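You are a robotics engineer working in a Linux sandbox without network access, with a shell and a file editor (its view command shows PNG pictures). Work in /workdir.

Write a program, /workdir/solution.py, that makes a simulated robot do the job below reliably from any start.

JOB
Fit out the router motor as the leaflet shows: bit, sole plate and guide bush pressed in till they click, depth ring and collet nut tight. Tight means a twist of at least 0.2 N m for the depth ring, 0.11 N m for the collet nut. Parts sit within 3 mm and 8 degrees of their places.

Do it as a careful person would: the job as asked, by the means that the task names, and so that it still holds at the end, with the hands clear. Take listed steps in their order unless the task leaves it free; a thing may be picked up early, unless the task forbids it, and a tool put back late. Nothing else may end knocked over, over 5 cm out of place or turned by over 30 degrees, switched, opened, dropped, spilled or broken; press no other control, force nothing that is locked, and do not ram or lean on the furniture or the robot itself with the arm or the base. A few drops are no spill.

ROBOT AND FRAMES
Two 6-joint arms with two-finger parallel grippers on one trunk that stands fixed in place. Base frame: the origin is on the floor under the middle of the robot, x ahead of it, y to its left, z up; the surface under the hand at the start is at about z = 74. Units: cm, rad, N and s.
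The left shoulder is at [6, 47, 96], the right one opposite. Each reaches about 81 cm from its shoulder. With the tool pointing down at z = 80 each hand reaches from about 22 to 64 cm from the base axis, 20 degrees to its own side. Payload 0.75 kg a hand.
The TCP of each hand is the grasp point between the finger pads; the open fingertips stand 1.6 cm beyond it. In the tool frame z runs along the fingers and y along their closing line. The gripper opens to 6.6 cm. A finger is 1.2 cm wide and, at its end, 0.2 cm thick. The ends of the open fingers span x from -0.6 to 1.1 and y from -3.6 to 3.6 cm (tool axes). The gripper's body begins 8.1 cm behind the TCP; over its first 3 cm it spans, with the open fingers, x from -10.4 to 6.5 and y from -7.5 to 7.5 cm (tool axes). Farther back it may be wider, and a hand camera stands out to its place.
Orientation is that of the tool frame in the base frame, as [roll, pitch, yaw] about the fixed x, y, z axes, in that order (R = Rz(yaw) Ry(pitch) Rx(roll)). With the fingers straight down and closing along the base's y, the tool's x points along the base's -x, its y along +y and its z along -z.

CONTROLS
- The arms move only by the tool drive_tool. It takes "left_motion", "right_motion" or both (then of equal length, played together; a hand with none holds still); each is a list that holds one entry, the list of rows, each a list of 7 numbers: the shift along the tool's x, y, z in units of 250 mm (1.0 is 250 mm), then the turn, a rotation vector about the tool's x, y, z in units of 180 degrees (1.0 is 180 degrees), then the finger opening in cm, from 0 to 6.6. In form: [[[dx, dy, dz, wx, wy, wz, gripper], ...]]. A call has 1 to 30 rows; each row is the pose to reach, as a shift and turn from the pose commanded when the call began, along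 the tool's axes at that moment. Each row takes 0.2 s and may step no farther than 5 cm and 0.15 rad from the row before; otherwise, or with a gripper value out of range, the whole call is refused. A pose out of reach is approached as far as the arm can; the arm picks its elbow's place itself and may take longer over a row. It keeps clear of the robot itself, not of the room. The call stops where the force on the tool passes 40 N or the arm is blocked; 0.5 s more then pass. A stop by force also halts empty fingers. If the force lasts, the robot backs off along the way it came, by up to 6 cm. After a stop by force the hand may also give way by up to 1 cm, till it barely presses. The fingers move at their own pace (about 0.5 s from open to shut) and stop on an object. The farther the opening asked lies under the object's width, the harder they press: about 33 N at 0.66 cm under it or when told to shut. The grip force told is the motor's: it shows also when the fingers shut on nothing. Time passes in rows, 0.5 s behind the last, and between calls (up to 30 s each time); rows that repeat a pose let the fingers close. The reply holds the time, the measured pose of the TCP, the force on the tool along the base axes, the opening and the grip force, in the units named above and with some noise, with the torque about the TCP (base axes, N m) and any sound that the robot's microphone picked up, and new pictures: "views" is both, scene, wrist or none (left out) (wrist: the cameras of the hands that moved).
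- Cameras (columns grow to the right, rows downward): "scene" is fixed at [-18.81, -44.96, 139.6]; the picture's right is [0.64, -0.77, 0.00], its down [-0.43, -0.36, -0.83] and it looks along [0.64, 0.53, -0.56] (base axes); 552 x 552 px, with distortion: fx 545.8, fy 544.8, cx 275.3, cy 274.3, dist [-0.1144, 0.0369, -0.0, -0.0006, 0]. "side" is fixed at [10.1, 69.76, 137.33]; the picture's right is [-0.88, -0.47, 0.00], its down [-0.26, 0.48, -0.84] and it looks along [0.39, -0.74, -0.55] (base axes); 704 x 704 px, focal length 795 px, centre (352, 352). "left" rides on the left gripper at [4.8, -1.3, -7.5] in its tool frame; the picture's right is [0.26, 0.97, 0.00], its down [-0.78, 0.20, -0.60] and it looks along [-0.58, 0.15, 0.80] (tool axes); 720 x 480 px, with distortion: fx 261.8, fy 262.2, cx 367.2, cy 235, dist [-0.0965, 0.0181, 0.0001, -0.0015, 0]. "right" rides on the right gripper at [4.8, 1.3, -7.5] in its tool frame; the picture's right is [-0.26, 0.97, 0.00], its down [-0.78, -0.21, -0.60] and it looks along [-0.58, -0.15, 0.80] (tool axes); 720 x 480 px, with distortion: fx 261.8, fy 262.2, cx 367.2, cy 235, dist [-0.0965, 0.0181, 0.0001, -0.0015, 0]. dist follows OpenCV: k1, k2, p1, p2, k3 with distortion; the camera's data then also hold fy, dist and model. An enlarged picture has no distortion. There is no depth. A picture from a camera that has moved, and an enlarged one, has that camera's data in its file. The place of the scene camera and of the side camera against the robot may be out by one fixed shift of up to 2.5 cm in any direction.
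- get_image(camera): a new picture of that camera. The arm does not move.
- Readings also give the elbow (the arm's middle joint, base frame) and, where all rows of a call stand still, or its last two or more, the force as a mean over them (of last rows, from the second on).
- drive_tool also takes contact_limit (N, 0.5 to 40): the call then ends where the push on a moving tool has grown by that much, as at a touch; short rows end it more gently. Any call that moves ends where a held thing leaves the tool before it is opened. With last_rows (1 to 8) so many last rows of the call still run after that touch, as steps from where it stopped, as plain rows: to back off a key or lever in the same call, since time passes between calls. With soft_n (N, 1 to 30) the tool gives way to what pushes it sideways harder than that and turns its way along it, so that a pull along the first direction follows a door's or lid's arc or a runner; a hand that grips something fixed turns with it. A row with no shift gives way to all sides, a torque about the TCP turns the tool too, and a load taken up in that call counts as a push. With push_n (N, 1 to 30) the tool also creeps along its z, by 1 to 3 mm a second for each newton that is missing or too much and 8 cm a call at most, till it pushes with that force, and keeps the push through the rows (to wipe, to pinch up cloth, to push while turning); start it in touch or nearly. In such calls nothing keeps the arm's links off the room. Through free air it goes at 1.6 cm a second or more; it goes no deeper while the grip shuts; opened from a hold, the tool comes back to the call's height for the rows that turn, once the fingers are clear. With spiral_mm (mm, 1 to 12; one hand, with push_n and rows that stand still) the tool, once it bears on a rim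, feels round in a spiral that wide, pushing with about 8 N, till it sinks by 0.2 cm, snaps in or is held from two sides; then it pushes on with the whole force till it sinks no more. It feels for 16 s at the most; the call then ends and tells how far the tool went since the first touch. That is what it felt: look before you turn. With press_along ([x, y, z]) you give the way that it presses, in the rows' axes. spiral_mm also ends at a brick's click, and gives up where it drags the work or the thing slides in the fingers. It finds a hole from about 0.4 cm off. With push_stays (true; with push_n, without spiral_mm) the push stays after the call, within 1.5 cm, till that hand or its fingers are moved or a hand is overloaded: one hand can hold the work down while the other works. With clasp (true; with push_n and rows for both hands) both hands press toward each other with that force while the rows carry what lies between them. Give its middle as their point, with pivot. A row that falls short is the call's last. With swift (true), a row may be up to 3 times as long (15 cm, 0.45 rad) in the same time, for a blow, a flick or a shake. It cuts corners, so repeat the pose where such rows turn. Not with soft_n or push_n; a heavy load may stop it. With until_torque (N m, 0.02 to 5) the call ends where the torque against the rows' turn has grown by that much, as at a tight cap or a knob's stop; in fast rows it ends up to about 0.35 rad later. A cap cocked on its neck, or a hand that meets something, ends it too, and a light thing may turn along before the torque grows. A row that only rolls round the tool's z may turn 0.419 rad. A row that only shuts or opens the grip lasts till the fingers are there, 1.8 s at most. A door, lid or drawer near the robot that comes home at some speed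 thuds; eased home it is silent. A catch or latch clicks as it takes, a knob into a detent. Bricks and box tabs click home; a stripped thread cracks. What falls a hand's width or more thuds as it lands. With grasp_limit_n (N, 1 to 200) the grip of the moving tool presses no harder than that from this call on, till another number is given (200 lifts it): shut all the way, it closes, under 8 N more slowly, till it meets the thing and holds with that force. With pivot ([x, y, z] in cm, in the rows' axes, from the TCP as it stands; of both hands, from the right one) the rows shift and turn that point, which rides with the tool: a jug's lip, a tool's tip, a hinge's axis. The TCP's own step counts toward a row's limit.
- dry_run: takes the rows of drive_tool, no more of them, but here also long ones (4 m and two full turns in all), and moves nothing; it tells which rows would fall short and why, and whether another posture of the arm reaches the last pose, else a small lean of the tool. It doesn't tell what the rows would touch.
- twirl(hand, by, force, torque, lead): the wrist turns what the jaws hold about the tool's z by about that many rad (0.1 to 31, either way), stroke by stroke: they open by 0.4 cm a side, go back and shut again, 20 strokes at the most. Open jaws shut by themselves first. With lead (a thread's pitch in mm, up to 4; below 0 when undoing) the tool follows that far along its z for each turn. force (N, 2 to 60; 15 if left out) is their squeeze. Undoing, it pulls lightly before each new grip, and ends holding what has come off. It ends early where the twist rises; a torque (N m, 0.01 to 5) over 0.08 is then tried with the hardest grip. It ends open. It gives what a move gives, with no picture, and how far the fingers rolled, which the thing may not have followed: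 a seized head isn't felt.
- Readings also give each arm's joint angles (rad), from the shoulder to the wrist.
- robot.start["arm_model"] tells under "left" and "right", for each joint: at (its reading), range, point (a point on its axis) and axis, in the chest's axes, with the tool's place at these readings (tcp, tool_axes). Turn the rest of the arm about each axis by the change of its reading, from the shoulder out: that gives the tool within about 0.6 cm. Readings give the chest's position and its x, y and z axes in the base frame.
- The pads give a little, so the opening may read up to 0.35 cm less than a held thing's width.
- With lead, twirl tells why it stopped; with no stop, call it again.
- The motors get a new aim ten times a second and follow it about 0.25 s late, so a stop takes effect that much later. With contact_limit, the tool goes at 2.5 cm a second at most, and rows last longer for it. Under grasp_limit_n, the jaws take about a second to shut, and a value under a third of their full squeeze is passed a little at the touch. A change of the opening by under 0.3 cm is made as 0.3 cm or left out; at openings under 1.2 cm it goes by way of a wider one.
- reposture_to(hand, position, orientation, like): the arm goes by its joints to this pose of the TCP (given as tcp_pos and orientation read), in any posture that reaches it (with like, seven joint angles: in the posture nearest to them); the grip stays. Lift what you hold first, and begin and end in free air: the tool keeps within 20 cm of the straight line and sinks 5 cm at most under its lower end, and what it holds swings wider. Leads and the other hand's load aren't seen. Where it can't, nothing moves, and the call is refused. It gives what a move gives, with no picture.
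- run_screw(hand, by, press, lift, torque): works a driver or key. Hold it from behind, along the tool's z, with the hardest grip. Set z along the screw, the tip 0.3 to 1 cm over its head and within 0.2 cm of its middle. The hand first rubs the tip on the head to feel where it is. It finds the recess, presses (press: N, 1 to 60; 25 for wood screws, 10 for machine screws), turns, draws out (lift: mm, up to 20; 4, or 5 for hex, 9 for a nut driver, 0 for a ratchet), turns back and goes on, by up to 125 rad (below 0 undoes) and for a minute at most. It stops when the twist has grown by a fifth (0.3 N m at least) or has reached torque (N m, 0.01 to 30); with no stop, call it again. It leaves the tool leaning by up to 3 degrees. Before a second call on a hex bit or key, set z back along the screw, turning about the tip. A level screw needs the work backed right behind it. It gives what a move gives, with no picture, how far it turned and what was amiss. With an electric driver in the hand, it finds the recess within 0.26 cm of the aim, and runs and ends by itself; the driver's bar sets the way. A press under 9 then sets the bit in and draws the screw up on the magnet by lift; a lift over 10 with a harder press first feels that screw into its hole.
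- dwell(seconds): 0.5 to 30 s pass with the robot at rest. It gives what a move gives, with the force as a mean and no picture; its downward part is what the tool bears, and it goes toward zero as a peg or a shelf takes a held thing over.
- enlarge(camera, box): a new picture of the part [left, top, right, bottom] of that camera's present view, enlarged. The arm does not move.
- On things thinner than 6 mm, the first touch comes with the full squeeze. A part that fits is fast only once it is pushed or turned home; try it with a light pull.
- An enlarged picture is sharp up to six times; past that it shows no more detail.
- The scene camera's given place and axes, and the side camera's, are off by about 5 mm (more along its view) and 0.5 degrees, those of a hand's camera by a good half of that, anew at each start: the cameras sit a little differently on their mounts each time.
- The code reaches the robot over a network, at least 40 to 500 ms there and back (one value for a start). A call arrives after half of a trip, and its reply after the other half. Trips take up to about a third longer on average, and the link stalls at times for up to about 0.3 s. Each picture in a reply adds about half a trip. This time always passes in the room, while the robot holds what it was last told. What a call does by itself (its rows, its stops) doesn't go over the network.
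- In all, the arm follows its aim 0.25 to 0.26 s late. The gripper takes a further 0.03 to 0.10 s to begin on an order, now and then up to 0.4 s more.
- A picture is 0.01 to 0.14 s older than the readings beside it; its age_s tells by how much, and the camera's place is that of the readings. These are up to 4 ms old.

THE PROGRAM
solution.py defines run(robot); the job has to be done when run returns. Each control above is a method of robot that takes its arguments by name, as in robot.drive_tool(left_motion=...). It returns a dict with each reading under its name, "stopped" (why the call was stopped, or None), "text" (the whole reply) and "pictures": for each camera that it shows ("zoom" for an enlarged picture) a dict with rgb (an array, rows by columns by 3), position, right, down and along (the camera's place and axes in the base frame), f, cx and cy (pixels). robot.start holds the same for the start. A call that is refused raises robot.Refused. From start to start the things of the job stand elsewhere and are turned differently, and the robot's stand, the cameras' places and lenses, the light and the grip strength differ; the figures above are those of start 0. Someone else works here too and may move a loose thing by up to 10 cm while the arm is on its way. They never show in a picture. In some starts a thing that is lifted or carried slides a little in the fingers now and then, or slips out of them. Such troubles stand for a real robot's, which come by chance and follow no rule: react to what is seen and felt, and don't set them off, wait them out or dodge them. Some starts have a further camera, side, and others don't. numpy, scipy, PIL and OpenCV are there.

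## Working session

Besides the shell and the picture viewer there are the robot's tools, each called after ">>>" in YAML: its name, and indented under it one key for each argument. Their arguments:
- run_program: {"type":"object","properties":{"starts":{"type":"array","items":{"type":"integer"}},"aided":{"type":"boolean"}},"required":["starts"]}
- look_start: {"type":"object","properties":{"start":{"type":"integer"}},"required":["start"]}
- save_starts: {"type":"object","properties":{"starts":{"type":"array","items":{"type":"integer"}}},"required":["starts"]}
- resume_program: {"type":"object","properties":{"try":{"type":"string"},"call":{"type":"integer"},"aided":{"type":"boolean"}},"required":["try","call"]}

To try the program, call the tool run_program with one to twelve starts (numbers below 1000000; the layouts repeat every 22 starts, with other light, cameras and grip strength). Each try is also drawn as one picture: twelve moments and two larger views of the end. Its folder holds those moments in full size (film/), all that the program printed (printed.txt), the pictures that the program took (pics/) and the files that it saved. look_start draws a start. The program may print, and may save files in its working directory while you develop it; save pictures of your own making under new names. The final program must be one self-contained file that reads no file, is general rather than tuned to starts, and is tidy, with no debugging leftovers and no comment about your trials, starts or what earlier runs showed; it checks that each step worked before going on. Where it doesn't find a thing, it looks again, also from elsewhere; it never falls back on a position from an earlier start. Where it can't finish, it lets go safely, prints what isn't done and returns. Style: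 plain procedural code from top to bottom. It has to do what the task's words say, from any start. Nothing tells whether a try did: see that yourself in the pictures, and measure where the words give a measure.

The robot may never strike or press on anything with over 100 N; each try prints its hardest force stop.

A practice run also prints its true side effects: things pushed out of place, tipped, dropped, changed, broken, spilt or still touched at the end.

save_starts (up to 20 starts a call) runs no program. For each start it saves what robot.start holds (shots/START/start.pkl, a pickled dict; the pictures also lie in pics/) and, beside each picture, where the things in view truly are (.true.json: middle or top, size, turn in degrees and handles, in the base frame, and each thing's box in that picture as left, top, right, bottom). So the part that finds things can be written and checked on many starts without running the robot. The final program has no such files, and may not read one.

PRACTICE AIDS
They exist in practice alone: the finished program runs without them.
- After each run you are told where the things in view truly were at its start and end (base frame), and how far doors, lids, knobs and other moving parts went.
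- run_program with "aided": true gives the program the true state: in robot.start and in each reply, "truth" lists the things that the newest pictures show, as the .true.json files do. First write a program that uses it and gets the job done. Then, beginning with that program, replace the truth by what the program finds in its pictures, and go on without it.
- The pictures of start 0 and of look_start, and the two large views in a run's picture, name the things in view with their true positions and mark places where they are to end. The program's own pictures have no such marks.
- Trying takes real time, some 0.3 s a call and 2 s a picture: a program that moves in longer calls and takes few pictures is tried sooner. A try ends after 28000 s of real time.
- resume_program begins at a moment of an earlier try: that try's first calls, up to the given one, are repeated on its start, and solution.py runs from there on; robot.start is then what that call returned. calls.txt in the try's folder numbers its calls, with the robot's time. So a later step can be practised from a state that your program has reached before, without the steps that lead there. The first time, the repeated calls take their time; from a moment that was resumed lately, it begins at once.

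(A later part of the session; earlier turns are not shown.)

```bash
cd /workdir && sed -n 1340,1625p solution.py
```

```text
        pose = seen
        go_straight(robot, hand, pose @ grip @ shift(z=-back), pace=0.5)
    else:
        approach(robot, hand, pose @ grip, (pose @ grip)[:3, Z], 0.2)
        set_grip(robot, hand, 0)
        if 0.3 * width < arm.opening < width + 0.2:
            arm.load = name, inv(tool_at(hand)) @ pose
            go_straight(robot, hand, shift(z=4 if pose[2, 3] < bench_height() + 9 else PARTS[name].hover) @ tool_at(hand), pace=0.4)
        else:
            set_grip(robot, hand, gape(width))
            withdraw(robot, hand)
    del things[name]
    if holding(hand):
        look_at_load(robot, hand)
    else:
        go_straight(robot, hand, shift(z=10) @ tool_at(hand))
    return holding(hand)


def put_down(robot, hand):
    """Sets what the hand holds on the bench, where it can be taken anew. At need the fingertips touch down first."""
    if not holding(hand):
        return
    arm, (name, held) = arms[hand], arms[hand].load
    places = (best_place(name, {hand: (inv(held)[None] @ shift(z=-back), np.zeros(1))})[3] for back in (0, 1.2))
    place = next((place for place in places if place is not None), None)
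    if place is None or not reach_for(robot, hand, joints_for(hand, shift(z=2.5) @ place @ inv(held))) or not holding(hand):
        return
    look_at_load(robot, hand)
    held = arm.load[1]
    go_straight(robot, hand, shift(z=1.2) @ place @ inv(held), pace=0.4)
    approach(robot, hand, shift(z=-0.4) @ place @ inv(held))
    things[name] = shift(*(spot(tool_at(hand) @ held) - spot(place))[:2]) @ place
    let_go(robot, hand)


# ---------------------------------------------------------------- lining up

def stack():
    """The motor with all that is fitted on it, as one shape."""
    edges, solids = [], []
    for name, pose in fitted.items():
        at = inv(fitted["motor"]) @ pose
        edges += [(kind, apply(at, start), *([apply(at, sizes[0])] if kind == "line" else sizes)) for kind, start, *sizes in SHAPES[name].edges]
        solids += [Record(corners=apply(at, solid.corners), planes=solid.planes @ inv(at), bore=solid.bore, radius=solid.radius,
                          centre=apply(at, (*solid.centre, 0))[:2]) for solid in SHAPES[name].solids]
    return shape(edges, solids)


def both_fingers():
    return [(finger_shape(arm.opening), tool_at(hand)) for hand, arm in arms.items()]


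def watch_from(hand, point, work):
    """Joint angles from which a hand sees a point square to the other's view, as that one takes the joint angles in work."""
    other = OTHER[hand]
    yaw, tilt, away = grid(np.arange(-150, 151, 10) * DEG, np.array([40, 50, 60]) * DEG, (17, 20, 24, 29))
    tools = leaning(yaw, tilt)
    sights = leaning(yaw, tilt + 12 * DEG)[:, :3, Z]
    eyes = point - away[:, None] * sights
    tools[:, :3, 3] = eyes - spot(tools @ arms[hand].mount)
    options = joints_for(hand, tools)
    good = np.flatnonzero(reachable(options))
    options, eyes, away, yaw = options[good], eyes[good], away[good], yaw[good]
    points, radii = arm_spheres(hand, options, OPEN)
    gaps = np.min([room(hand, options, OPEN, alone=True)] + [room_between(points, radii, other, q) - 1.5 for q in work], 0)
    centres, sizes = arm_spheres(other, work[0], arms[other].opening)
    rays = eyes[:, None] + np.linspace(0, 0.85, 12)[:, None] * (point - eyes)[:, None]
    clear = (norm(rays[:, :, None] - centres[sizes > 0], axis=-1) - sizes[sizes > 0]).min((1, 2))
    across = point - spot(tool_at(other, work[0]) @ arms[other].mount)
    costs = strain(options) + away / 10 + 4 * np.cos(yaw - np.arctan2(across[1], across[0])) ** 2 + np.maximum(4 - gaps, 0) ** 2 / 4
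    costs = np.where(gaps > 1.5, costs + 20 * (clear < 1.5), np.inf)
    return options[costs.argmin()] if np.isfinite(costs.min()) else None


def view_of_stack(robot, hand, point, radius, screens):
    """A view of the work whose pose is set right by the fitted parts that it shows."""
    view, whole = look_at(robot, hand, point, radius), stack()
    start = slide(view, whole, fitted["motor"], 0.35, screens)[0]
    seen, view.found, _ = fit([view], whole, start, (0.15, 0.15, 0.15, 0.006, 0.006, 0.006), 12, screens)
    view.pose = fitted["motor"] @ inv(seen) @ view.pose
    view.moved = apply(seen @ inv(fitted["motor"]), point) - point
    return view


def measure(robot, hand):
    """Finds the held part against the fitted ones, with both cameras. Returns whether it is still there."""
    if not holding(hand):
        return False
    name, held = arms[hand].load
    shape, pose = SHAPES[name], tool_at(hand) @ held
    point = (apply(pose, shape.middle) + spot(pose)) / 2 - (0, 0, 0.5)
    views = [view_of_stack(robot, viewer, point, max(shape.size + 0.3, 2.6), both_fingers() + [(shape, pose)]) for viewer in HANDS]
    return fit_load(hand, views, both_fingers() + [(stack(), fitted["motor"])])


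def locate(robot, hand, name):
    """Looks how high a part on the motor sits. Returns whether it shows, its height, and where the hand sees the motor shifted to."""
    shape, pose = SHAPES[name], fitted.pop(name)
    view = view_of_stack(robot, hand, apply(pose, shape.middle), max(shape.size + 0.8, 3), both_fingers() + [(shape, pose)])
    screens, height = both_fingers() + [(stack(), fitted["motor"])], pose[2, 3] - seat_of(name)[2, 3]
    fits = [fit([view], shape, shift(z=up - height) @ pose, (0.03, 0.03, 0.3, 0.02, 0.02, 0.001), 12, screens)
            for up in np.arange(0, max(height, 0) + 0.4, 0.15)]
    seen, found, _ = max(fits, key=lambda result: result[1])
    rise = (seen[2, 3] - pose[2, 3]) * (found > FAINT)
    fitted[name] = shift(z=rise) @ pose
    return found > FAINT, height + rise, frame(view.moved)


def insert(robot, hand):
    """Carries the held part over its seat, lines it up and lowers it till it may be let go. Returns whether it got there."""
    arm, name = arms[hand], arms[hand].load[0]
    part, (costs, seats) = PARTS[name], fitting(hand, name, inv(arm.load[1])[None])

    def tool_for(height):
        return seats[0] @ shift(z=height) @ inv(arm.load[1])

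    def height():
        return (inv(seats[0]) @ tool_at(hand) @ arm.load[1])[2, 3]

    work = joints_for(hand, np.array([tool_for(up) for up in (part.entry, part.hover, part.loose)]))
    post = watch_from(OTHER[hand], spot(seats[0]) + (0, 0, part.entry), work) if np.isfinite(costs[0]) else None
    if post is None or not (reach_for(robot, hand, work[1]) and open_to(robot, OTHER[hand], OPEN)
                            and travel(robot, OTHER[hand], post) and measure(robot, hand)):
        return False
    start = part.entry + 1.1
    for _ in range(8):
        go_straight(robot, hand, tool_for(start), pace=0.4)
        if not measure(robot, hand):
            break
        short = approach(robot, hand, tool_for(max(part.loose, start - 1.7)))
        if short < 0.2 and holding(hand) and height() > part.loose + 0.15:
            approach(robot, hand, tool_for(part.loose), step=0.22)
        if not measure(robot, hand):
            break
        if height() < part.loose + 0.2:
            return True
        start = height() + 0.9
    if holding(hand):
        go_straight(robot, hand, tool_for(part.hover), pace=0.4, free=False)
    return False


# ---------------------------------------------------------------- making fast

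def twist_on(hand):
    """The torque with which the hand turns clockwise about the motor's axis."""
    arm = arms[hand]
    return arm.torque[Z] + np.cross(spot(tool_at(hand)) - spot(fitted["motor"]), arm.force)[Z] / 100


def longest_stroke(name):
    """The hand, grip, and first and last heading for the longest easy turn round a part on the motor."""
    headings, best = np.arange(150, -151, -5) * DEG, (-np.inf, None, None, 0, 0)
    for hand, grip in product(HANDS, SCREWED[name].grips):
        costs = effort(hand, seat_of(name) @ turn(Z, headings) @ grip, ((0, 0), (2, 0)), gape(PARTS[name].width), name)
        for first in range(len(headings) - 6):
            for last in range(first + 6, min(first + 25, len(headings))):
                worth = (last - first) / 8 - costs[first:last + 1].max()
                if worth > best[0]:
                    best = worth, hand, grip, headings[first], headings[last]
    return best[1:]


def screw_down(robot, name):
    """Turns a part down its thread, stroke by stroke, till it holds the twist twice running or the fingers skid on it."""
    thread, (hand, grip, first, last) = SCREWED[name], longest_stroke(name)
    height, moved, firm, spare = fitted[name][2, 3] - seat_of(name)[2, 3], np.eye(4), 0, 0

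    def tools(heading, up=0.0):
        return moved @ seat_of(name) @ shift(z=height + up) @ turn(Z, heading) @ grip

    if hand is None or not (park(robot, OTHER[hand]) and reach_for(robot, hand, joints_for(hand, tools(first, 1.4)), gape(PARTS[name].width))):
        return False
    for _ in range(30):
        shows, height, moved = locate(robot, hand, name)
        approach(robot, hand, tools(first), step=0.25)
        gripped = set_grip(robot, hand, 0) > PARTS[name].width - 0.4
        heading, stuck = first, False
        while gripped and heading > last + 0.01 and not stuck:
            near = height / thread.pitch - (first - heading) / (2 * np.pi) < 0.4
            way = np.linspace(heading, max(last, heading - (0.15 if near else 0.45)), 5)[1:]
            heading, path = way[-1], joints_for(hand, tools(way, (way - first) * thread.pitch / (2 * np.pi)))
            turned = follow(robot, hand, path, free=False, rest=False)
            gripped = turned and arms[hand].opening > PARTS[name].width - 0.4 and norm(arms[hand].force) < 28
            stuck = twist_on(hand) > thread.twist
        rest(robot, hand)
        set_grip(robot, hand, gape(PARTS[name].width))
        take_command(robot, hand)
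        down = shows and height < 0.06 + 0.2 * thread.pitch
        firm = stuck * (1 + firm * (first - heading < 0.8))
        spare += down * (first - heading)
        if down and (firm >= 2 or spare > 7):
            break
        way = np.r_[heading, np.linspace(heading, first, 16)]
        follow(robot, hand, joints_for(hand, tools(way, np.r_[1.0, np.full(16, 1.4)])))
    withdraw(robot, hand)
    return down and (firm >= 2 or spare > 7)


def press_home(robot, name, heard):
    """Presses a part down with the fingertips till it clicks; heard is the count of clicks before it was put on."""
    press = PRESSED[name]
    holds = touches(press.face, TILTS, range(0, 360, 15))
    costs = np.array([effort(hand, fitted[name] @ holds, ((0, 0), (2.5, 0)), press.opening, name) for hand in HANDS]) + 2 * holds[:, 2, 2]
    hand, hold = HANDS[costs.min(1).argmin()], holds[costs.min(0).argmin()]
    above = joints_for(hand, shift(z=2.5) @ fitted[name] @ hold)
    if not (np.isfinite(costs.min()) and reach_for(robot, hand, above, press.opening)):
        return False
    for force in (30, 34, 37, 37, None):
        shows, height, moved = locate(robot, hand, name)
        if force is None or height < 0.28 and len(clicks) > heard:
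            break
        approach(robot, hand, moved @ shift(z=-0.15) @ fitted[name] @ hold, step=0.2)
        bear_down(robot, hand, force)
        go_straight(robot, hand, shift(z=2.5) @ fitted[name] @ hold, pace=0.5, free=False)
        take_command(robot, hand)
    return shows and height < (0.28 if len(clicks) > heard else 0.08)


# ---------------------------------------------------------------- the job

def still_loose():
    return [name for name in ("block", *PARTS) if name not in fitted]


def fetch(robot, name):
    """Finds a part and picks it up. If that grip won't serve at the motor, sets it down again at a handier place."""
    if name not in things:
        survey(robot, still_loose(), name)
    job = name in things and next(filter(None, (plan(name, grips) for grips in grip_sets(name, things[name]))), None)
    if not job:
        things.pop(name, None)
    elif not pick(robot, name, job.hand, job.grip, job.pose):
        misses.append((job.hand, job.pose @ job.grip))
    elif job.place is not None:
        put_down(robot, job.hand)


def put_on(robot, name):
    """Brings a part from the bench to its place on the motor. Returns whether it sits there."""
    if not any(map(holding, HANDS)):
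        fetch(robot, name)
    hand = next(filter(holding, HANDS), None)
    if hand is None:
        return False
    if not insert(robot, hand):
        put_down(robot, hand)
        return False
    height = (tool_at(hand) @ arms[hand].load[1])[2, 3] - seat_of(name)[2, 3]
    fitted[name] = seat_of(name) @ shift(z=height)
    let_go(robot, hand)
    for viewer in (OTHER[hand], hand):
        shows, height, _ = locate(robot, viewer, name)
        if shows and height < (PARTS[name].loose + 0.3 if name in SCREWED or name in PRESSED else 0.28):
            return True
    things[name] = fitted.pop(name)
    return False


def fit_part(robot, name):
    """Puts a part on and makes it fast. Returns whether that worked."""
    heard = len(clicks)
    if not any(put_on(robot, name) for _ in range(10)):
        return False
    if name in SCREWED and not screw_down(robot, name) or name in PRESSED and not press_home(robot, name, heard):
        return False
    fitted[name] = seat_of(name)
    return True


def run(robot):
    wake(robot)
    left = list(PARTS)
    if calibrate(robot):
        survey(robot, still_loose())
        while left and fit_part(robot, left[0]):
            left.pop(0)
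    for hand in HANDS:
        put_down(robot, hand)
        park(robot, hand)
    print("Not done: " + ", ".join(left) if left else "The router is fitted out.")
```

>>> run_program:
  starts: [132,133,134,135,136,137,138,139,140,141,142,143]

```text
start 132: the program ran to its end; ended at 1315 s after 953 calls; force stops 0; side effects: none; picture: runs/044_start132/film.png
truly, at the start (base frame, cm): collet middle [40.4, -30.8, 75.3], turned -179.0 degrees; router base middle [31.2, 23.5, 78.8], turned 74.0 degrees; chip shield middle [47.0, -24.8, 76.9], turned -3.0 degrees; depth ring middle [32.5, -0.5, 74.7], turned 117.0 degrees; collet nut middle [33.2, -14.2, 75.1], turned -5.0 degrees; template bit middle [47.2, -19.7, 77.6], turned -93.0 degrees; sole plate middle [47.4, 30.1, 75.8], turned -51.0 degrees; guide bush middle [31.4, -26.1, 74.7], turned -121.0 degrees; collet block middle [47.2, -19.7, 74.9], turned -93.0 degrees; leaflet middle [67.1, 4.9, 87.3], turned -96.0 degrees; sole rest middle [47.4, 30.1, 74.7], turned -51.0 degrees
truly, at the end (base frame, cm): collet middle [47.5, -1.0, 90.1], turned -173.0 degrees; router base middle [47.5, -1.0, 88.7], turned -90.0 degrees; chip shield middle [45.0, -1.0, 90.5], turned 90.0 degrees; depth ring middle [47.5, -1.0, 83.2], turned -134.0 degrees; collet nut middle [47.5, -1.0, 90.7], turned 1.0 degrees; template bit middle [47.5, -1.0, 92.0], turned -50.0 degrees; sole plate middle [47.5, -1.0, 93.4], turned -91.0 degrees; guide bush middle [47.5, -1.0, 94.0], turned -159.0 degrees; sole rest middle [47.4, 30.1, 74.7], turned -51.0 degrees; collet block middle [47.2, -19.8, 74.9], turned -92.0 degrees
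The router is fitted out.

start 133: the program ran to its end; ended at 1739 s after 1025 calls; force stops 0; side effects: none; picture: runs/044_start133/film.png
truly, at the start (base frame, cm): collet middle [32.6, -4.8, 75.3], turned -22.0 degrees; router base middle [38.8, 28.1, 78.8], turned 55.0 degrees; chip shield middle [50.6, -16.8, 76.9], turned -3.0 degrees; depth ring middle [41.6, -8.2, 74.7], turned -176.0 degrees; collet nut middle [32.5, 13.2, 75.1], turned -135.0 degrees; template bit middle [50.9, -11.7, 77.6], turned -93.0 degrees; sole plate middle [57.1, 39.5, 75.8], turned -91.0 degrees; guide bush middle [34.4, 7.6, 74.7], turned -168.0 degrees; collet block middle [50.9, -11.7, 74.9], turned -93.0 degrees; leaflet middle [69.0, 10.0, 87.3], turned -89.0 degrees
truly, at the end (base frame, cm): collet middle [47.5, 9.0, 90.1], turned 97.0 degrees; router base middle [47.5, 9.0, 88.7], turned -89.0 degrees; chip shield middle [45.1, 9.0, 90.5], turned 91.0 degrees; depth ring middle [47.5, 9.0, 83.2], turned 145.0 degrees; collet nut middle [47.5, 9.0, 90.7], turned 162.0 degrees; template bit middle [47.5, 9.0, 92.0], turned -140.0 degrees; sole plate middle [47.5, 9.0, 93.4], turned -90.0 degrees; guide bush middle [47.5, 9.0, 94.0], turned 154.0 degrees; sole rest middle [57.1, 39.5, 74.7], turned -91.0 degrees; collet block middle [50.9, -11.8, 74.9], turned -93.0 degrees; scrap tray middle [49.0, -59.5, 75.2], turned -90.0 degrees
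The router is fitted out.

start 134: the program ran to its end; ended at 1423 s after 1041 calls; force stops 0; side effects: none; picture: runs/044_start134/film.png
truly, at the start (base frame, cm): collet middle [30.4, -3.4, 75.3], turned -26.0 degrees; router base middle [66.5, 28.8, 78.8], turned -117.0 degrees; chip shield middle [36.8, -27.0, 76.9], turned -11.0 degrees; depth ring middle [49.2, 15.3, 74.7], turned 114.0 degrees; collet nut middle [46.7, -15.1, 75.1], turned -36.0 degrees; template bit middle [37.8, -22.1, 77.6], turned -101.0 degrees; sole plate middle [50.2, 32.1, 75.8], turned -65.0 degrees; guide bush middle [33.2, -9.7, 74.7], turned 0.0 degrees; collet block middle [37.8, -22.1, 74.9], turned -101.0 degrees; sole rest middle [50.2, 32.1, 74.7], turned -65.0 degrees; leaflet middle [69.7, -7.6, 87.3], turned -89.0 degrees
truly, at the end (base frame, cm): collet middle [47.5, -1.0, 90.1], turned 5.0 degrees; router base middle [47.5, -1.0, 88.7], turned -90.0 degrees; chip shield middle [45.0, -1.1, 90.5], turned 89.0 degrees; depth ring middle [47.5, -1.0, 83.2], turned 75.0 degrees; collet nut middle [47.5, -1.0, 90.7], turned -79.0 degrees; template bit middle [47.5, -1.0, 92.0], turned -40.0 degrees; sole plate middle [47.5, -1.0, 93.4], turned -90.0 degrees; guide bush middle [47.5, -1.0, 94.0], turned 80.0 degrees; collet block middle [37.7, -22.1, 74.9], turned -101.0 degrees; sole rest middle [50.2, 32.1, 74.7], turned -65.0 degrees
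The router is fitted out.

start 135: the program ran to its end; ended at 1446 s after 1029 calls; force stops 0; side effects: none; picture: runs/044_start135/film.png
truly, at the start (base frame, cm): collet middle [35.2, -27.9, 75.3], turned 80.0 degrees; router base middle [33.4, 6.1, 78.8], turned 153.0 degrees; chip shield middle [50.6, -26.1, 76.9], turned 10.0 degrees; depth ring middle [49.1, 15.4, 74.7], turned -33.0 degrees; collet nut middle [63.6, -34.6, 75.1], turned -97.0 degrees; template bit middle [49.7, -21.1, 77.6], turned -80.0 degrees; sole plate middle [48.4, 31.1, 75.8], turned -75.0 degrees; guide bush middle [37.7, -21.3, 74.7], turned 123.0 degrees; collet block middle [49.7, -21.1, 74.9], turned -80.0 degrees; sole rest middle [48.4, 31.1, 74.7], turned -75.0 degrees
truly, at the end (base frame, cm): collet middle [47.5, -1.0, 90.1], turned 55.0 degrees; router base middle [47.5, -1.0, 88.7], turned -89.0 degrees; chip shield middle [45.0, -1.0, 90.5], turned 91.0 degrees; depth ring middle [47.5, -1.0, 83.2], turned -114.0 degrees; template bit middle [47.5, -1.0, 92.0], turned -113.0 degrees; sole plate middle [47.5, -1.0, 93.4], turned -89.0 degrees; guide bush middle [47.5, -1.0, 94.0], turned 104.0 degrees; sole rest middle [48.4, 31.1, 74.7], turned -75.0 degrees; collet block middle [49.4, -21.2, 74.9], turned -80.0 degrees
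The router is fitted out.

start 136: the program ran to its end; ended at 2034 s after 1195 calls; force stops 0; side effects: none; picture: runs/044_start136/film.png
truly, at the start (base frame, cm): collet middle [32.3, -4.1, 75.3], turned 22.0 degrees; router base middle [34.1, 25.1, 78.8], turned 76.0 degrees; chip shield middle [45.0, -26.0, 76.9], turned 0.0 degrees; depth ring middle [30.3, 10.0, 74.7], turned -145.0 degrees; collet nut middle [31.8, -16.5, 75.1], turned -152.0 degrees; template bit middle [45.0, -21.0, 77.6], turned -90.0 degrees; sole plate middle [47.9, 31.8, 75.8], turned -77.0 degrees; guide bush middle [34.9, -23.5, 74.7], turned -173.0 degrees; collet block middle [45.0, -21.0, 74.9], turned -90.0 degrees; leaflet middle [61.2, 3.7, 87.3], turned -93.0 degrees; sole rest middle [47.9, 31.8, 74.7], turned -77.0 degrees
truly, at the end (base frame, cm): collet middle [42.5, -1.0, 90.1], turned -47.0 degrees; router base middle [42.5, -1.0, 88.7], turned -90.0 degrees; chip shield middle [40.0, -1.0, 90.5], turned 90.0 degrees; depth ring middle [42.5, -1.0, 83.2], turned 99.0 degrees; collet nut middle [42.5, -1.0, 90.7], turned 125.0 degrees; template bit middle [42.5, -1.0, 92.0], turned -108.0 degrees; sole plate middle [42.5, -1.0, 93.4], turned -90.0 degrees; guide bush middle [42.5, -1.0, 94.0], turned 173.0 degrees; sole rest middle [47.9, 31.8, 74.7], turned -77.0 degrees; collet block middle [45.0, -21.1, 74.9], turned -89.0 degrees
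The router is fitted out.

start 137: the program ran to its end; ended at 1483 s after 1039 calls; force stops 0; side effects: none; picture: runs/044_start137/film.png
truly, at the start (base frame, cm): collet middle [56.5, 18.9, 75.3], turned 56.0 degrees; router base middle [46.1, 20.0, 78.8], turned 178.0 degrees; chip shield middle [44.5, -18.6, 76.9], turned 2.0 degrees; depth ring middle [40.3, 33.7, 74.7], turned -45.0 degrees; collet nut middle [49.6, -32.7, 75.1], turned -170.0 degrees; template bit middle [44.3, -13.6, 77.6], turned -88.0 degrees; sole plate middle [50.9, 32.5, 75.8], turned -88.0 degrees; guide bush middle [37.8, 12.7, 74.7], turned -35.0 degrees; sole rest middle [50.9, 32.5, 74.7], turned -88.0 degrees; collet block middle [44.3, -13.6, 74.9], turned -88.0 degrees; leaflet middle [70.7, 1.7, 87.3], turned -90.0 degrees
truly, at the end (base frame, cm): collet middle [52.5, 4.0, 90.1], turned 148.0 degrees; router base middle [52.5, 4.0, 88.7], turned -89.0 degrees; chip shield middle [50.0, 3.9, 90.5], turned 91.0 degrees; depth ring middle [52.5, 4.0, 83.2], turned -20.0 degrees; collet nut middle [52.5, 4.0, 90.7], turned -97.0 degrees; template bit middle [52.5, 4.0, 92.0], turned -9.0 degrees; sole plate middle [52.5, 4.0, 93.4], turned -89.0 degrees; guide bush middle [52.5, 4.0, 94.0], turned 17.0 degrees; sole rest middle [50.9, 32.5, 74.7], turned -88.0 degrees; collet block middle [44.2, -13.6, 74.9], turned -88.0 degrees
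The router is fitted out.

start 138: the program ran to its end; ended at 1714 s after 1150 calls; force stops 0; side effects: none; picture: runs/044_start138/film.png
truly, at the start (base frame, cm): collet middle [31.1, -6.9, 75.3], turned -8.0 degrees; router base middle [33.1, 4.9, 78.8], turned 106.0 degrees; chip shield middle [45.4, -24.6, 76.9], turned -5.0 degrees; depth ring middle [37.3, 23.9, 74.7], turned 120.0 degrees; collet nut middle [32.9, -25.2, 75.1], turned -7.0 degrees; template bit middle [45.9, -19.6, 77.6], turned -95.0 degrees; sole plate middle [49.7, 18.7, 75.8], turned -58.0 degrees; guide bush middle [35.6, -31.4, 74.7], turned -75.0 degrees; collet block middle [45.9, -19.6, 74.9], turned -95.0 degrees; sole rest middle [49.7, 18.7, 74.7], turned -58.0 degrees; leaflet middle [68.8, 8.3, 87.3], turned -88.0 degrees
truly, at the end (base frame, cm): collet middle [47.5, -1.0, 90.1], turned -87.0 degrees; router base middle [47.5, -1.0, 88.7], turned -89.0 degrees; chip shield middle [45.0, -1.1, 90.5], turned 91.0 degrees; depth ring middle [47.5, -1.0, 83.2], turned -174.0 degrees; collet nut middle [47.5, -1.0, 90.7], turned -130.0 degrees; template bit middle [47.4, -1.0, 92.0], turned -26.0 degrees; sole plate middle [47.5, -1.0, 93.4], turned -90.0 degrees; guide bush middle [47.5, -1.0, 94.0], turned -151.0 degrees; collet block middle [45.8, -19.7, 74.9], turned -96.0 degrees; sole rest middle [49.7, 18.7, 74.7], turned -58.0 degrees
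The router is fitted out.

start 139: the program ran to its end; ended at 1694 s after 1002 calls; force stops 0; side effects: none; picture: runs/044_start139/film.png
truly, at the start (base frame, cm): collet middle [43.8, -16.3, 75.3], turned -72.0 degrees; router base middle [46.1, 21.6, 78.8], turned 108.0 degrees; chip shield middle [55.2, -16.7, 76.9], turned -7.0 degrees; depth ring middle [56.2, 27.1, 74.7], turned -124.0 degrees; collet nut middle [46.3, -8.5, 75.1], turned -41.0 degrees; template bit middle [55.8, -11.8, 77.6], turned -97.0 degrees; sole plate middle [55.5, 40.8, 75.8], turned -85.0 degrees; guide bush middle [42.6, 9.2, 74.7], turned -171.0 degrees; sole rest middle [55.5, 40.8, 74.7], turned -85.0 degrees; leaflet middle [73.1, 17.5, 87.3], turned -95.0 degrees
truly, at the end (base frame, cm): collet middle [52.5, 9.0, 90.1], turned -130.0 degrees; router base middle [52.5, 9.0, 88.7], turned -89.0 degrees; chip shield middle [49.9, 8.9, 90.5], turned 91.0 degrees; depth ring middle [52.5, 9.0, 83.2], turned -135.0 degrees; collet nut middle [52.5, 9.0, 90.7], turned -140.0 degrees; template bit middle [52.5, 9.0, 92.0], turned -40.0 degrees; sole plate middle [52.5, 9.0, 93.4], turned -89.0 degrees; guide bush middle [52.5, 9.0, 94.0], turned 90.0 degrees; sole rest middle [55.5, 40.8, 74.7], turned -85.0 degrees
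The router is fitted out.

start 140: the program ran to its end; ended at 1286 s after 1001 calls; force stops 0; side effects: none; picture: runs/044_start140/film.png
truly, at the start (base frame, cm): collet middle [46.6, 20.5, 75.3], turned 38.0 degrees; router base middle [34.9, -10.4, 78.8], turned -104.0 degrees; chip shield middle [45.4, -13.6, 76.9], turned 5.0 degrees; depth ring middle [37.0, 24.7, 74.7], turned -4.0 degrees; collet nut middle [29.9, 12.9, 75.1], turned -121.0 degrees; template bit middle [44.9, -8.6, 77.6], turned -85.0 degrees; sole plate middle [44.6, 36.5, 75.8], turned -100.0 degrees; guide bush middle [26.0, -1.6, 74.7], turned 62.0 degrees; collet block middle [44.9, -8.6, 74.9], turned -85.0 degrees; sole rest middle [44.6, 36.5, 74.7], turned -100.0 degrees; leaflet middle [63.0, 12.8, 87.3], turned -92.0 degrees
truly, at the end (base frame, cm): collet middle [42.5, 9.0, 90.1], turned 137.0 degrees; router base middle [42.5, 8.9, 88.7], turned -90.0 degrees; chip shield middle [40.1, 8.9, 90.5], turned 90.0 degrees; depth ring middle [42.5, 9.0, 83.2], turned -116.0 degrees; collet nut middle [42.5, 9.0, 90.7], turned -156.0 degrees; template bit middle [42.5, 9.0, 92.0], turned -107.0 degrees; sole plate middle [42.5, 8.9, 93.4], turned -90.0 degrees; guide bush middle [42.5, 8.9, 94.0], turned -166.0 degrees; sole rest middle [44.6, 36.5, 74.7], turned -100.0 degrees; collet block middle [44.9, -8.6, 74.9], turned -84.0 degrees; scrap tray middle [44.0, -59.5, 75.2], turned -90.0 degrees
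The router is fitted out.

start 141: the program ran to its end; ended at 1072 s after 756 calls; force stops 0; side effects: none; picture: runs/044_start141/film.png
truly, at the start (base frame, cm): collet middle [30.7, -27.5, 75.3], turned -98.0 degrees; router base middle [45.0, 14.9, 78.8], turned -98.0 degrees; chip shield middle [45.0, -26.9, 76.9], turned 13.0 degrees; depth ring middle [35.5, 13.7, 74.7], turned -8.0 degrees; collet nut middle [31.6, 2.4, 75.1], turned 39.0 degrees; template bit middle [43.9, -22.0, 77.6], turned -77.0 degrees; sole plate middle [31.0, 26.8, 75.8], turned -53.0 degrees; guide bush middle [35.1, -20.3, 74.7], turned 105.0 degrees; collet block middle [43.9, -22.0, 74.9], turned -77.0 degrees; leaflet middle [61.1, -7.8, 87.3], turned -90.0 degrees; sole rest middle [31.0, 26.8, 74.7], turned -53.0 degrees
truly, at the end (base frame, cm): collet middle [42.5, -1.0, 90.1], turned 162.0 degrees; router base middle [45.0, 14.9, 78.8], turned -98.0 degrees; chip shield middle [45.0, -26.9, 76.9], turned 13.0 degrees; depth ring middle [42.5, -1.0, 83.2], turned -52.0 degrees; collet nut middle [42.5, -1.0, 90.7], turned 19.0 degrees; template bit middle [42.5, -1.0, 92.7], turned -128.0 degrees; sole plate middle [31.0, 26.8, 75.8], turned -53.0 degrees; guide bush middle [35.1, -20.3, 74.7], turned 105.0 degrees; sole rest middle [31.0, 26.8, 74.7], turned -53.0 degrees; collet block middle [43.9, -22.0, 74.9], turned -77.0 degrees
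Not done: bit, base, shield, sole, bush

start 142: the program ran to its end; ended at 1455 s after 1035 calls; force stops 0; side effects: none; picture: runs/044_start142/film.png
truly, at the start (base frame, cm): collet middle [38.2, 9.2, 75.3], turned 19.0 degrees; router base middle [37.0, -0.4, 78.8], turned -61.0 degrees; chip shield middle [48.8, -24.8, 76.9], turned -21.0 degrees; depth ring middle [41.2, 18.4, 74.7], turned -178.0 degrees; collet nut middle [50.6, 15.7, 75.1], turned 24.0 degrees; template bit middle [50.6, -20.1, 77.6], turned -111.0 degrees; sole plate middle [46.9, 30.3, 75.8], turned -109.0 degrees; guide bush middle [40.3, -14.2, 74.7], turned -138.0 degrees; sole rest middle [46.9, 30.3, 74.7], turned -109.0 degrees; collet block middle [50.6, -20.1, 74.9], turned -111.0 degrees
truly, at the end (base frame, cm): collet middle [52.5, 4.0, 90.1], turned 122.0 degrees; router base middle [52.5, 4.1, 88.7], turned -89.0 degrees; chip shield middle [50.0, 4.0, 90.5], turned 90.0 degrees; depth ring middle [52.5, 4.0, 83.2], turned 97.0 degrees; collet nut middle [52.5, 4.0, 90.7], turned 101.0 degrees; template bit middle [52.5, 4.0, 92.0], turned -161.0 degrees; sole plate middle [52.5, 4.1, 93.4], turned -89.0 degrees; guide bush middle [52.5, 4.1, 94.0], turned 160.0 degrees; sole rest middle [46.9, 30.3, 74.7], turned -109.0 degrees; collet block middle [50.7, -20.1, 74.9], turned -111.0 degrees
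The router is fitted out.

start 143: the program ran to its end; ended at 1503 s after 1008 calls; force stops 0; side effects: none; picture: runs/044_start143/film.png
truly, at the start (base frame, cm): collet middle [38.0, -8.1, 75.3], turned -58.0 degrees; router base middle [36.8, -16.6, 78.8], turned -46.0 degrees; chip shield middle [50.8, -26.2, 76.9], turned 1.0 degrees; depth ring middle [41.0, 13.4, 74.7], turned 62.0 degrees; collet nut middle [33.3, -7.4, 75.1], turned 92.0 degrees; template bit middle [50.7, -21.2, 77.6], turned -89.0 degrees; sole plate middle [51.7, 25.1, 75.8], turned -75.0 degrees; guide bush middle [39.2, -28.8, 74.7], turned 57.0 degrees; collet block middle [50.7, -21.2, 74.9], turned -89.0 degrees; sole rest middle [51.7, 25.1, 74.7], turned -75.0 degrees
truly, at the end (base frame, cm): collet middle [47.5, -1.0, 90.1], turned -76.0 degrees; router base middle [47.5, -0.9, 88.7], turned -90.0 degrees; chip shield middle [45.0, -0.9, 90.5], turned 90.0 degrees; depth ring middle [47.5, -1.0, 83.2], turned -32.0 degrees; collet nut middle [47.5, -1.0, 90.7], turned 123.0 degrees; template bit middle [47.5, -1.0, 92.0], turned -100.0 degrees; sole plate middle [47.5, -0.9, 93.4], turned -90.0 degrees; guide bush middle [47.5, -0.9, 94.0], turned -3.0 degrees; sole rest middle [51.7, 25.1, 74.7], turned -75.0 degrees; collet block middle [50.7, -21.3, 74.9], turned -89.0 degrees
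The router is fitted out.
```

View /workdir/runs/044_start141/film.png

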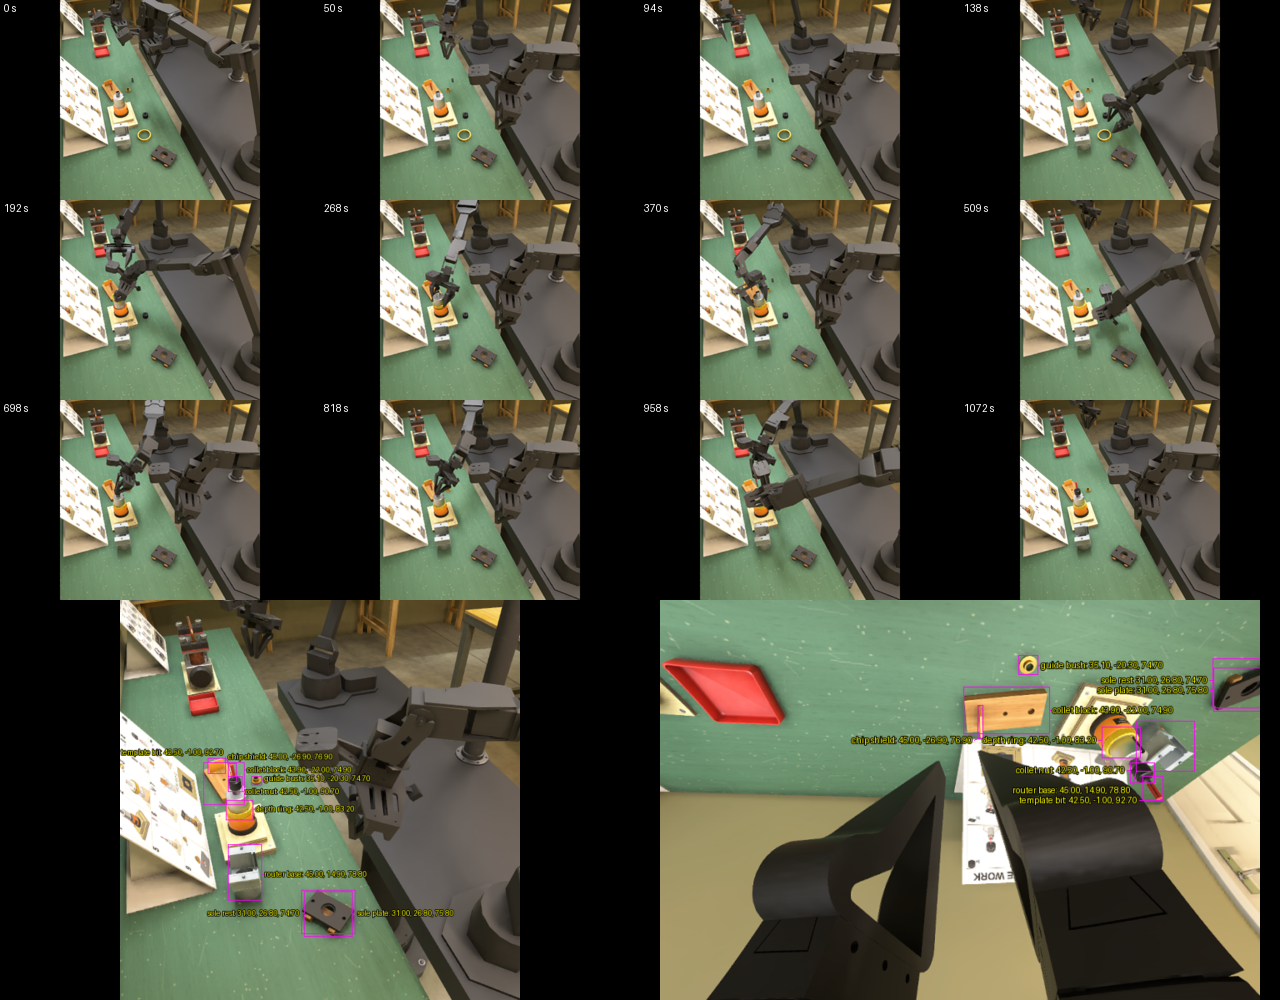

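```bash
cd /workdir && ls runs/044_start141 && tail -120 runs/044_start141/calls.txt | cut -c1-220; cat dev/full.py; cat dev/hooks.py; cat dev/build.py
```

```text
calls.txt
film
film.png
pics
printed.txt
solution.py
637 938.4 s drive_tool
638 939.2 s drive_tool
639 940.0 s drive_tool
640 940.9 s drive_tool
641 941.7 s drive_tool
642 942.5 s drive_tool
643 943.4 s drive_tool
644 944.8 s drive_tool
645 947.0 s drive_tool
646 947.1 s enlarge
647 951.7 s drive_tool
648 953.6 s drive_tool
649 957.8 s drive_tool
650 957.9 s enlarge
651 958.1 s enlarge
652 960.2 s drive_tool
653 960.3 s enlarge
654 960.5 s enlarge
655 962.8 s drive_tool
656 963.6 s drive_tool
657 964.5 s drive_tool
658 965.3 s drive_tool
659 966.1 s drive_tool
660 967.0 s drive_tool
661 967.8 s drive_tool
662 968.6 s drive_tool
663 970.3 s drive_tool
664 971.1 s drive_tool
665 972.0 s drive_tool
666 972.8 s drive_tool
667 973.6 s drive_tool
668 974.5 s drive_tool
669 975.3 s drive_tool
670 976.1 s drive_tool
671 977.0 s drive_tool
672 977.8 s drive_tool
673 978.6 s drive_tool
674 978.8 s enlarge
675 979.0 s enlarge
676 981.0 s drive_tool
677 981.1 s enlarge
678 981.4 s enlarge
679 983.4 s drive_tool
680 984.2 s drive_tool
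681 985.1 s drive_tool
682 985.9 s drive_tool
683 986.7 s drive_tool
684 987.6 s drive_tool
685 988.4 s drive_tool
686 989.2 s drive_tool
687 990.1 s drive_tool
688 990.9 s drive_tool
689 991.8 s drive_tool
690 992.6 s drive_tool
691 993.4 s drive_tool
692 994.2 s drive_tool
693 995.1 s drive_tool
694 995.9 s drive_tool
695 996.8 s drive_tool
696 997.6 s drive_tool
697 998.4 s drive_tool
698 999.3 s drive_tool
699 1000.1 s drive_tool
700 1000.9 s drive_tool
701 1001.8 s drive_tool
702 1002.6 s drive_tool
703 1003.5 s drive_tool
704 1004.3 s drive_tool
705 1005.2 s drive_tool
706 1006.0 s drive_tool
707 1006.9 s drive_tool
708 1007.0 s enlarge
709 1007.2 s enlarge
710 1008.8 s drive_tool
711 1011.7 s drive_tool
712 1011.8 s enlarge
713 1015.8 s drive_tool
714 1017.4 s drive_tool
715 1024.0 s drive_tool
716 1024.9 s reposture_to
717 1025.0 s enlarge
718 1027.2 s drive_tool
719 1028.1 s drive_tool
720 1029.2 s drive_tool
721 1030.2 s drive_tool
722 1031.3 s drive_tool
723 1032.1 s drive_tool
724 1035.0 s drive_tool
725 1035.8 s reposture_to
726 1036.0 s enlarge
727 1038.2 s drive_tool
728 1039.0 s drive_tool
729 1040.1 s drive_tool
730 1041.1 s drive_tool
731 1042.2 s drive_tool
732 1043.1 s drive_tool
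733 1045.5 s drive_tool
734 1046.4 s reposture_to
735 1046.6 s enlarge
736 1048.7 s drive_tool
737 1049.5 s drive_tool
738 1050.5 s reposture_to
739 1051.3 s drive_tool
740 1052.4 s drive_tool
741 1053.4 s drive_tool
742 1054.2 s drive_tool
743 1056.6 s drive_tool
744 1057.5 s reposture_to
745 1057.6 s enlarge
746 1059.9 s drive_tool
747 1060.7 s drive_tool
748 1061.6 s reposture_to
749 1062.4 s drive_tool
750 1063.5 s drive_tool
751 1064.5 s drive_tool
752 1065.3 s drive_tool
753 1067.2 s drive_tool
754 1068.0 s reposture_to
755 1068.2 s enlarge
756 1072.3 s drive_tool
def experiment(robot): _run(robot)
import pickle,time,base64,zlib,copy,re,traceback
np.set_printoptions(suppress=True,precision=3,linewidth=220)
DEV=Record(calls=0,views=[],log=[],truth={},t0=time.time(),now=0,save=True,extra={})
class Spy:
    def __init__(s,robot): s.robot=robot; s.start=robot.start; s.Refused=robot.Refused
    def __getattr__(s,k):
        f=getattr(s.robot,k)
        def g(**kw):
            DEV.calls+=1; r=f(**kw); DEV.now=r.get('time',DEV.now); DEV.last=r
            for t in (r.get('truth') or []): DEV.truth[t['name']]=t
            extra=[l for l in r.get('text','').split('\n') if not re.match(r'(time|left_|right_|chest|stops so far|left joints|right joints)',l)]
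            if k!='enlarge' and k!='get_image' and (extra or r.get('stopped')): say('!!',k,extra)
            return r
        return g
LOG=open('log.txt','w')
def say(*a): print('[%d t=%.0f]'%(DEV.calls,DEV.now),*a,file=LOG,flush=True)
def pv(T): v=vector_of(T); return np.r_[v[:3].round(2),np.degrees(v[3:]).round(1)]
_take_view=take_view
def take_view(robot,hand,window):
    v=_take_view(robot,hand,window); v.call=DEV.calls; v.index=len(DEV.views); DEV.views.append(v)
    if len(DEV.views)>12: old=DEV.views[-13]; DEV.views[-13]=pack(old)
    return v
def pack(v):
    if isinstance(v,dict): return v
    d={k:x for k,x in vars(v).items() if k not in('image','slopes','cache')}
    d['png']=cv2.imencode('.jpg',np.clip(v.image+.5,0,255).astype(np.uint8),[cv2.IMWRITE_JPEG_QUALITY,97,cv2.IMWRITE_JPEG_SAMPLING_FACTOR,cv2.IMWRITE_JPEG_SAMPLING_FACTOR_444])[1]; return d
def checkpoint(tag):
    pickle.dump(dict(arms=arms,things=things,fitted=fitted,clicks=clicks,calls=DEV.calls,clear=None if bench.clear is None else np.minimum(bench.clear*10,255).astype(np.uint8),ends=bench.ends,surveys=bench.surveys,extra=DEV.extra),open('state_%s.pkl'%tag,'wb')); say('checkpoint',tag)
def restore(robot):
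    s=pickle.loads(zlib.decompress(base64.b64decode(STATE))); arms.update(s['arms']); things.update(s['things']); fitted.update(s['fitted']); DEV.calls=s['calls']; bench.clear=None if s['clear'] is None else s['clear']/10; DEV.extra=s['extra']; bench.ends=s.get('ends'); bench.surveys=s.get('surveys',1); clicks.extend(s.get('clicks',[]))
    for a in arms.values():
        if not hasattr(a,'sag'): a.sag,a.drag=SAG,DRAG
    things['trunk']=np.eye(4)
    if 'left_tcp_pos' in robot.start: note(robot.start)
def dump():
    pickle.dump(dict(views=[pack(v) for v in DEV.views],log=DEV.log,arms=arms,things=things,fitted=fitted),open('dump.pkl','wb'))
_run=globals().get('run')
def run(robot):
    robot=Spy(robot)
    try:
        if STATE: restore(robot)
        experiment(robot)
    except Exception: traceback.print_exc(file=__import__('sys').stdout)
    finally: dump(); say('end, real %.0f s'%(time.time()-DEV.t0))
_send=send
def send(robot,hand,commands,**o):
    a=arms[hand]; q0=a.q-a.offset; t0=DEV.now
    r=_send(robot,hand,commands,**o)
    DEV.log.append(dict(kind='send',hand=hand,q0=q0,cmd=joints_for(hand,np.array(commands)),q=a.q-a.offset,force=a.force,torque=a.torque,t0=t0,t=DEV.now,call=DEV.calls,tag=DEV.extra.get('tag'),opening=a.opening))
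    return r
def resync(robot,calls):
    DEV.calls=calls; note(robot.dwell(seconds=0.5))
    for h in HANDS: take_command(robot,h)
def twist_about(hand):
    a=arms[hand]; return a.torque[2]+np.cross(spot(tool_at(hand))-spot(fitted['motor']),a.force)[2]/100
def true(robot,name,cam='scene'):
    robot.get_image(camera=cam); t=DEV.truth.get(name); return (t['centre'],t['yaw']) if t else None
def finish(robot,names):
    for name in names:
        ok=fit_part(robot,name); say('FIT',name,ok)
        if not ok: break
    for h in HANDS: park(robot,h)
#!/usr/bin/env python
# build.py [experiment.py] [state.pkl]: joins the parts (plus dev hooks and an experiment) into solution.py
import sys,glob,base64,zlib
src=''.join(open(f).read() for f in sorted(glob.glob('/workdir/dev/parts/*.py')))
open('/workdir/dev/sol.py','w').write(src)
if len(sys.argv)>1 and sys.argv[1]!='final':
    st=base64.b64encode(zlib.compress(open(sys.argv[2],'rb').read())).decode() if len(sys.argv)>2 else ''
    src+='\n\nSTATE=%r\n'%st+open('/workdir/dev/hooks.py').read()+'\n'+open(sys.argv[1]).read()
if sys.argv[1:]==['final']: src=''.join(l for l in src.splitlines(True) if not l.rstrip().endswith('#DEV'))
if len(sys.argv)>1: open('/workdir/solution.py','w').write(src)
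```

```bash
cd /workdir/dev && cp ../solution.py final_044.py && python build.py full.py && grep -n "#DEV" parts/*.py | cut -c1-260; cat brief.py
```

```text
parts/c_arms.py:147:        say('ADRIFT', hand, arm.q - path[-1])  #DEV
parts/c_arms.py:169:    DEV.extra['trace'] = []  #DEV
parts/c_arms.py:173:        DEV.extra['trace'].append(miss)  #DEV
parts/c_arms.py:194:    say('pressed', force, arm.force, 'sunk %.2f' % sunk)  #DEV
parts/c_arms.py:294:    if not corners: say('NO WAY', hand, ends)  #DEV
parts/f_survey.py:187:    DEV.log.append(dict(kind='close', point=point, views=[v.index for v in views], things=dict(things), fitted=dict(fitted)))  #DEV
parts/f_survey.py:291:        DEV.log.append(dict(kind='poses', name=name, poses=poses))  #DEV
parts/f_survey.py:298:        say('inspect', name, [], '%.2f' % score, pv(pose))  #DEV
parts/h_handle.py:8:        say('LOST', arm.load[0], pv(tool_at(hand)))  #DEV
parts/h_handle.py:33:    say('load %.2f (%.2f) open %.2f' % (found, fits[0][1], arm.opening), 'slip', pv(inv(tool @ held) @ pose), 'at', pv(inv(seat_of(name)) @ pose) if len(views) > 1 else '', [(round(v.found, 2), v.moved.round(2)) for v in views if len(views
parts/h_handle.py:34:    DEV.log.append(dict(kind='measure', views=[v.index for v in views], poses=[v.pose for v in views], name=name, pose=pose, fingers=[(a.opening, tool_at(h)) for h, a in arms.items()], fitted=dict(fitted)))  #DEV
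parts/h_handle.py:60:        say('look %.2f' % found, pv(inv(pose) @ seen))  #DEV
parts/h_handle.py:68:        say('gripped %.2f' % arm.opening, DEV.last[hand + '_grasp_force'], pv(inv(pose @ grip) @ tool_at(hand)))  #DEV
parts/h_handle.py:90:    say('put down at', place is not None and pv(place))  #DEV
parts/h_handle.py:97:    say('down', pv(inv(place) @ tool_at(hand) @ held), arm.force)  #DEV
parts/h_handle.py:170:    say('locate', name, hand, '%.2f' % found, pv(inv(seat_of(name)) @ seen), round(view.found, 2), view.moved.round(2))  #DEV
parts/h_handle.py:171:    DEV.log.append(dict(kind='measure', views=[view.index], poses=[view.pose], name=name, pose=seen, fingers=[(a.opening, tool_at(h)) for h, a in arms.items()], fitted=dict(fitted)))  #DEV
parts/h_handle.py:190:    say('insert', name, hand, costs, 'heading %.0f' % np.degrees(yaw_of(tool_for(0)) + np.pi), post is not None)  #DEV
parts/h_handle.py:200:        say('short %.2f' % short, (100 * np.array(DEV.extra['trace'])[-10:, :2]).round().T.tolist(), arm.force)  #DEV
parts/h_handle.py:203:            say('height %.2f' % (height() if arm.load else 99), arm.force)  #DEV
parts/h_handle.py:243:    say('stroke', hand, np.degrees([np.pi - lean_of(grip), first, last]))  #DEV
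parts/h_handle.py:251:        line = 'open %.2f:' % arms[hand].opening  #DEV
parts/h_handle.py:259:            line += ' %.2f' % twist_on(hand)  #DEV
parts/h_handle.py:260:        say(line, 'open %.2f' % arms[hand].opening)  #DEV
parts/h_handle.py:282:    say('press', name, hand, costs.min(), np.degrees(np.pi - lean_of(hold)), 'clicks', len(clicks) - heard)  #DEV
parts/h_handle.py:306:        say('survey', {key: pv(pose)[[0, 1, 5]].tolist() for key, pose in things.items()})  #DEV
parts/h_handle.py:308:    say('PLAN', name, job and ("%.1f" % job.cost, job.hand, 'tilt %.0f' % np.degrees(np.pi - lean_of(job.grip)), 'via bench' * (job.place is not None)))  #DEV
parts/h_handle.py:343:    checkpoint(name + '_on')  #DEV
parts/h_handle.py:347:    checkpoint(name)  #DEV
parts/h_handle.py:355:        say('calibrated', pv(fitted['motor']))  #DEV
parts/h_handle.py:357:        say('survey', {key: pv(pose)[[0, 1, 5]].tolist() for key, pose in things.items()})  #DEV
#!/usr/bin/env python
# brief.py RUN [starts]: the notable lines of each try's log
import sys,glob,re
for d in sorted(glob.glob('/workdir/runs/%s_start*'%sys.argv[1]),key=lambda d:int(d.split('start')[-1])):
    s=d.split('start')[-1]
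    if sys.argv[2:] and s not in sys.argv[2:]: continue
    L=open(d+'/log.txt').read().splitlines(); print('==',s,int(s)%22,open(d+'/printed.txt').read().strip()[-300:],L[-1])
    out=[]; surveys=0
    for l in L:
        n=l.split(' ')[0][1:]; b=l.split('] ',1)[-1]
        if b.startswith('PLAN'): m=re.sub(r"[(),']|tilt ",'',b[5:]); out.append('\n  @%s %s'%(n,m.strip()))
        elif b.startswith('survey'):
            surveys+=1; miss=[k for k in ('block','sole','ring','base','nut','bush','collet') if "'%s'"%k not in b]
            out.append('\n  @%s SURVEY%s'%(n,' missing %s'%miss if surveys==1 and miss else ''))
        elif b.startswith('!!') and 'snap' not in b: out.append('{@%s %s}'%(n,b[3:130]))
        elif b.startswith(('LOST','NO WAY','put down','DROP','ADRIFT')): out.append('{@%s %s}'%(n,re.sub(' +',' ',b)[:42]))
        elif b.startswith('inspect'): v=b.split('] ',1)[1].replace('[',' ').replace(']','').split(); out.append('{i %s %s}'%(v[0],','.join('%.0f'%float(x) for x in v[1:4])))
        elif b.startswith('gripped') and (float(b.split()[1])<.1): out.append('{@%s %s}'%(n,re.sub(' +',' ',b)))
        elif b.startswith('look') and float(b.split()[1])<.6: out.append('{@%s %s}'%(n,b[:9]))
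        elif b.startswith('short') and float(b.split()[1])>.2: out.append('{@%s %s}'%(n,b[:10]))
        elif b.startswith('load'):
            v=[float(x) for x in re.search(r'slip \[(.*?)\]',b).group(1).split()]
            if float(b.split()[1])<.56 or max(map(abs,v[:3]))>.33 or max(map(abs,v[3:]))>2.5: out.append('{@%s load %s slip %s}'%(n,b.split()[1],v))
        elif b.startswith('locate') and float(b.split()[3])<.54: out.append('{@%s %s}'%(n,' '.join(b.split()[:4])))
        elif b.startswith('pressed'): out.append('p%.0f'%float(re.search(r'\[(.*?)\]',b).group(1).split()[2]))
        elif b.startswith('open '): out.append('%.1f'%max([float(x) for x in b.split(':')[1].split('open')[0].split()] or [-1]))
    txt=' '.join(out)
    txt=re.sub(r'(0\.[01] ){3,}','~ ',txt); lines=txt.split('\n'); txt='\n'.join(lines if len(lines)<22 else lines[:18]+['...']+lines[-2:])
    print(re.sub(r'\n  @\d+ (\w+) [\d.]+ (\w)\w+ (\d+) (?=\n|$|p\d\d (?:\n|$))',r' \1:\2\3 ',txt))
```

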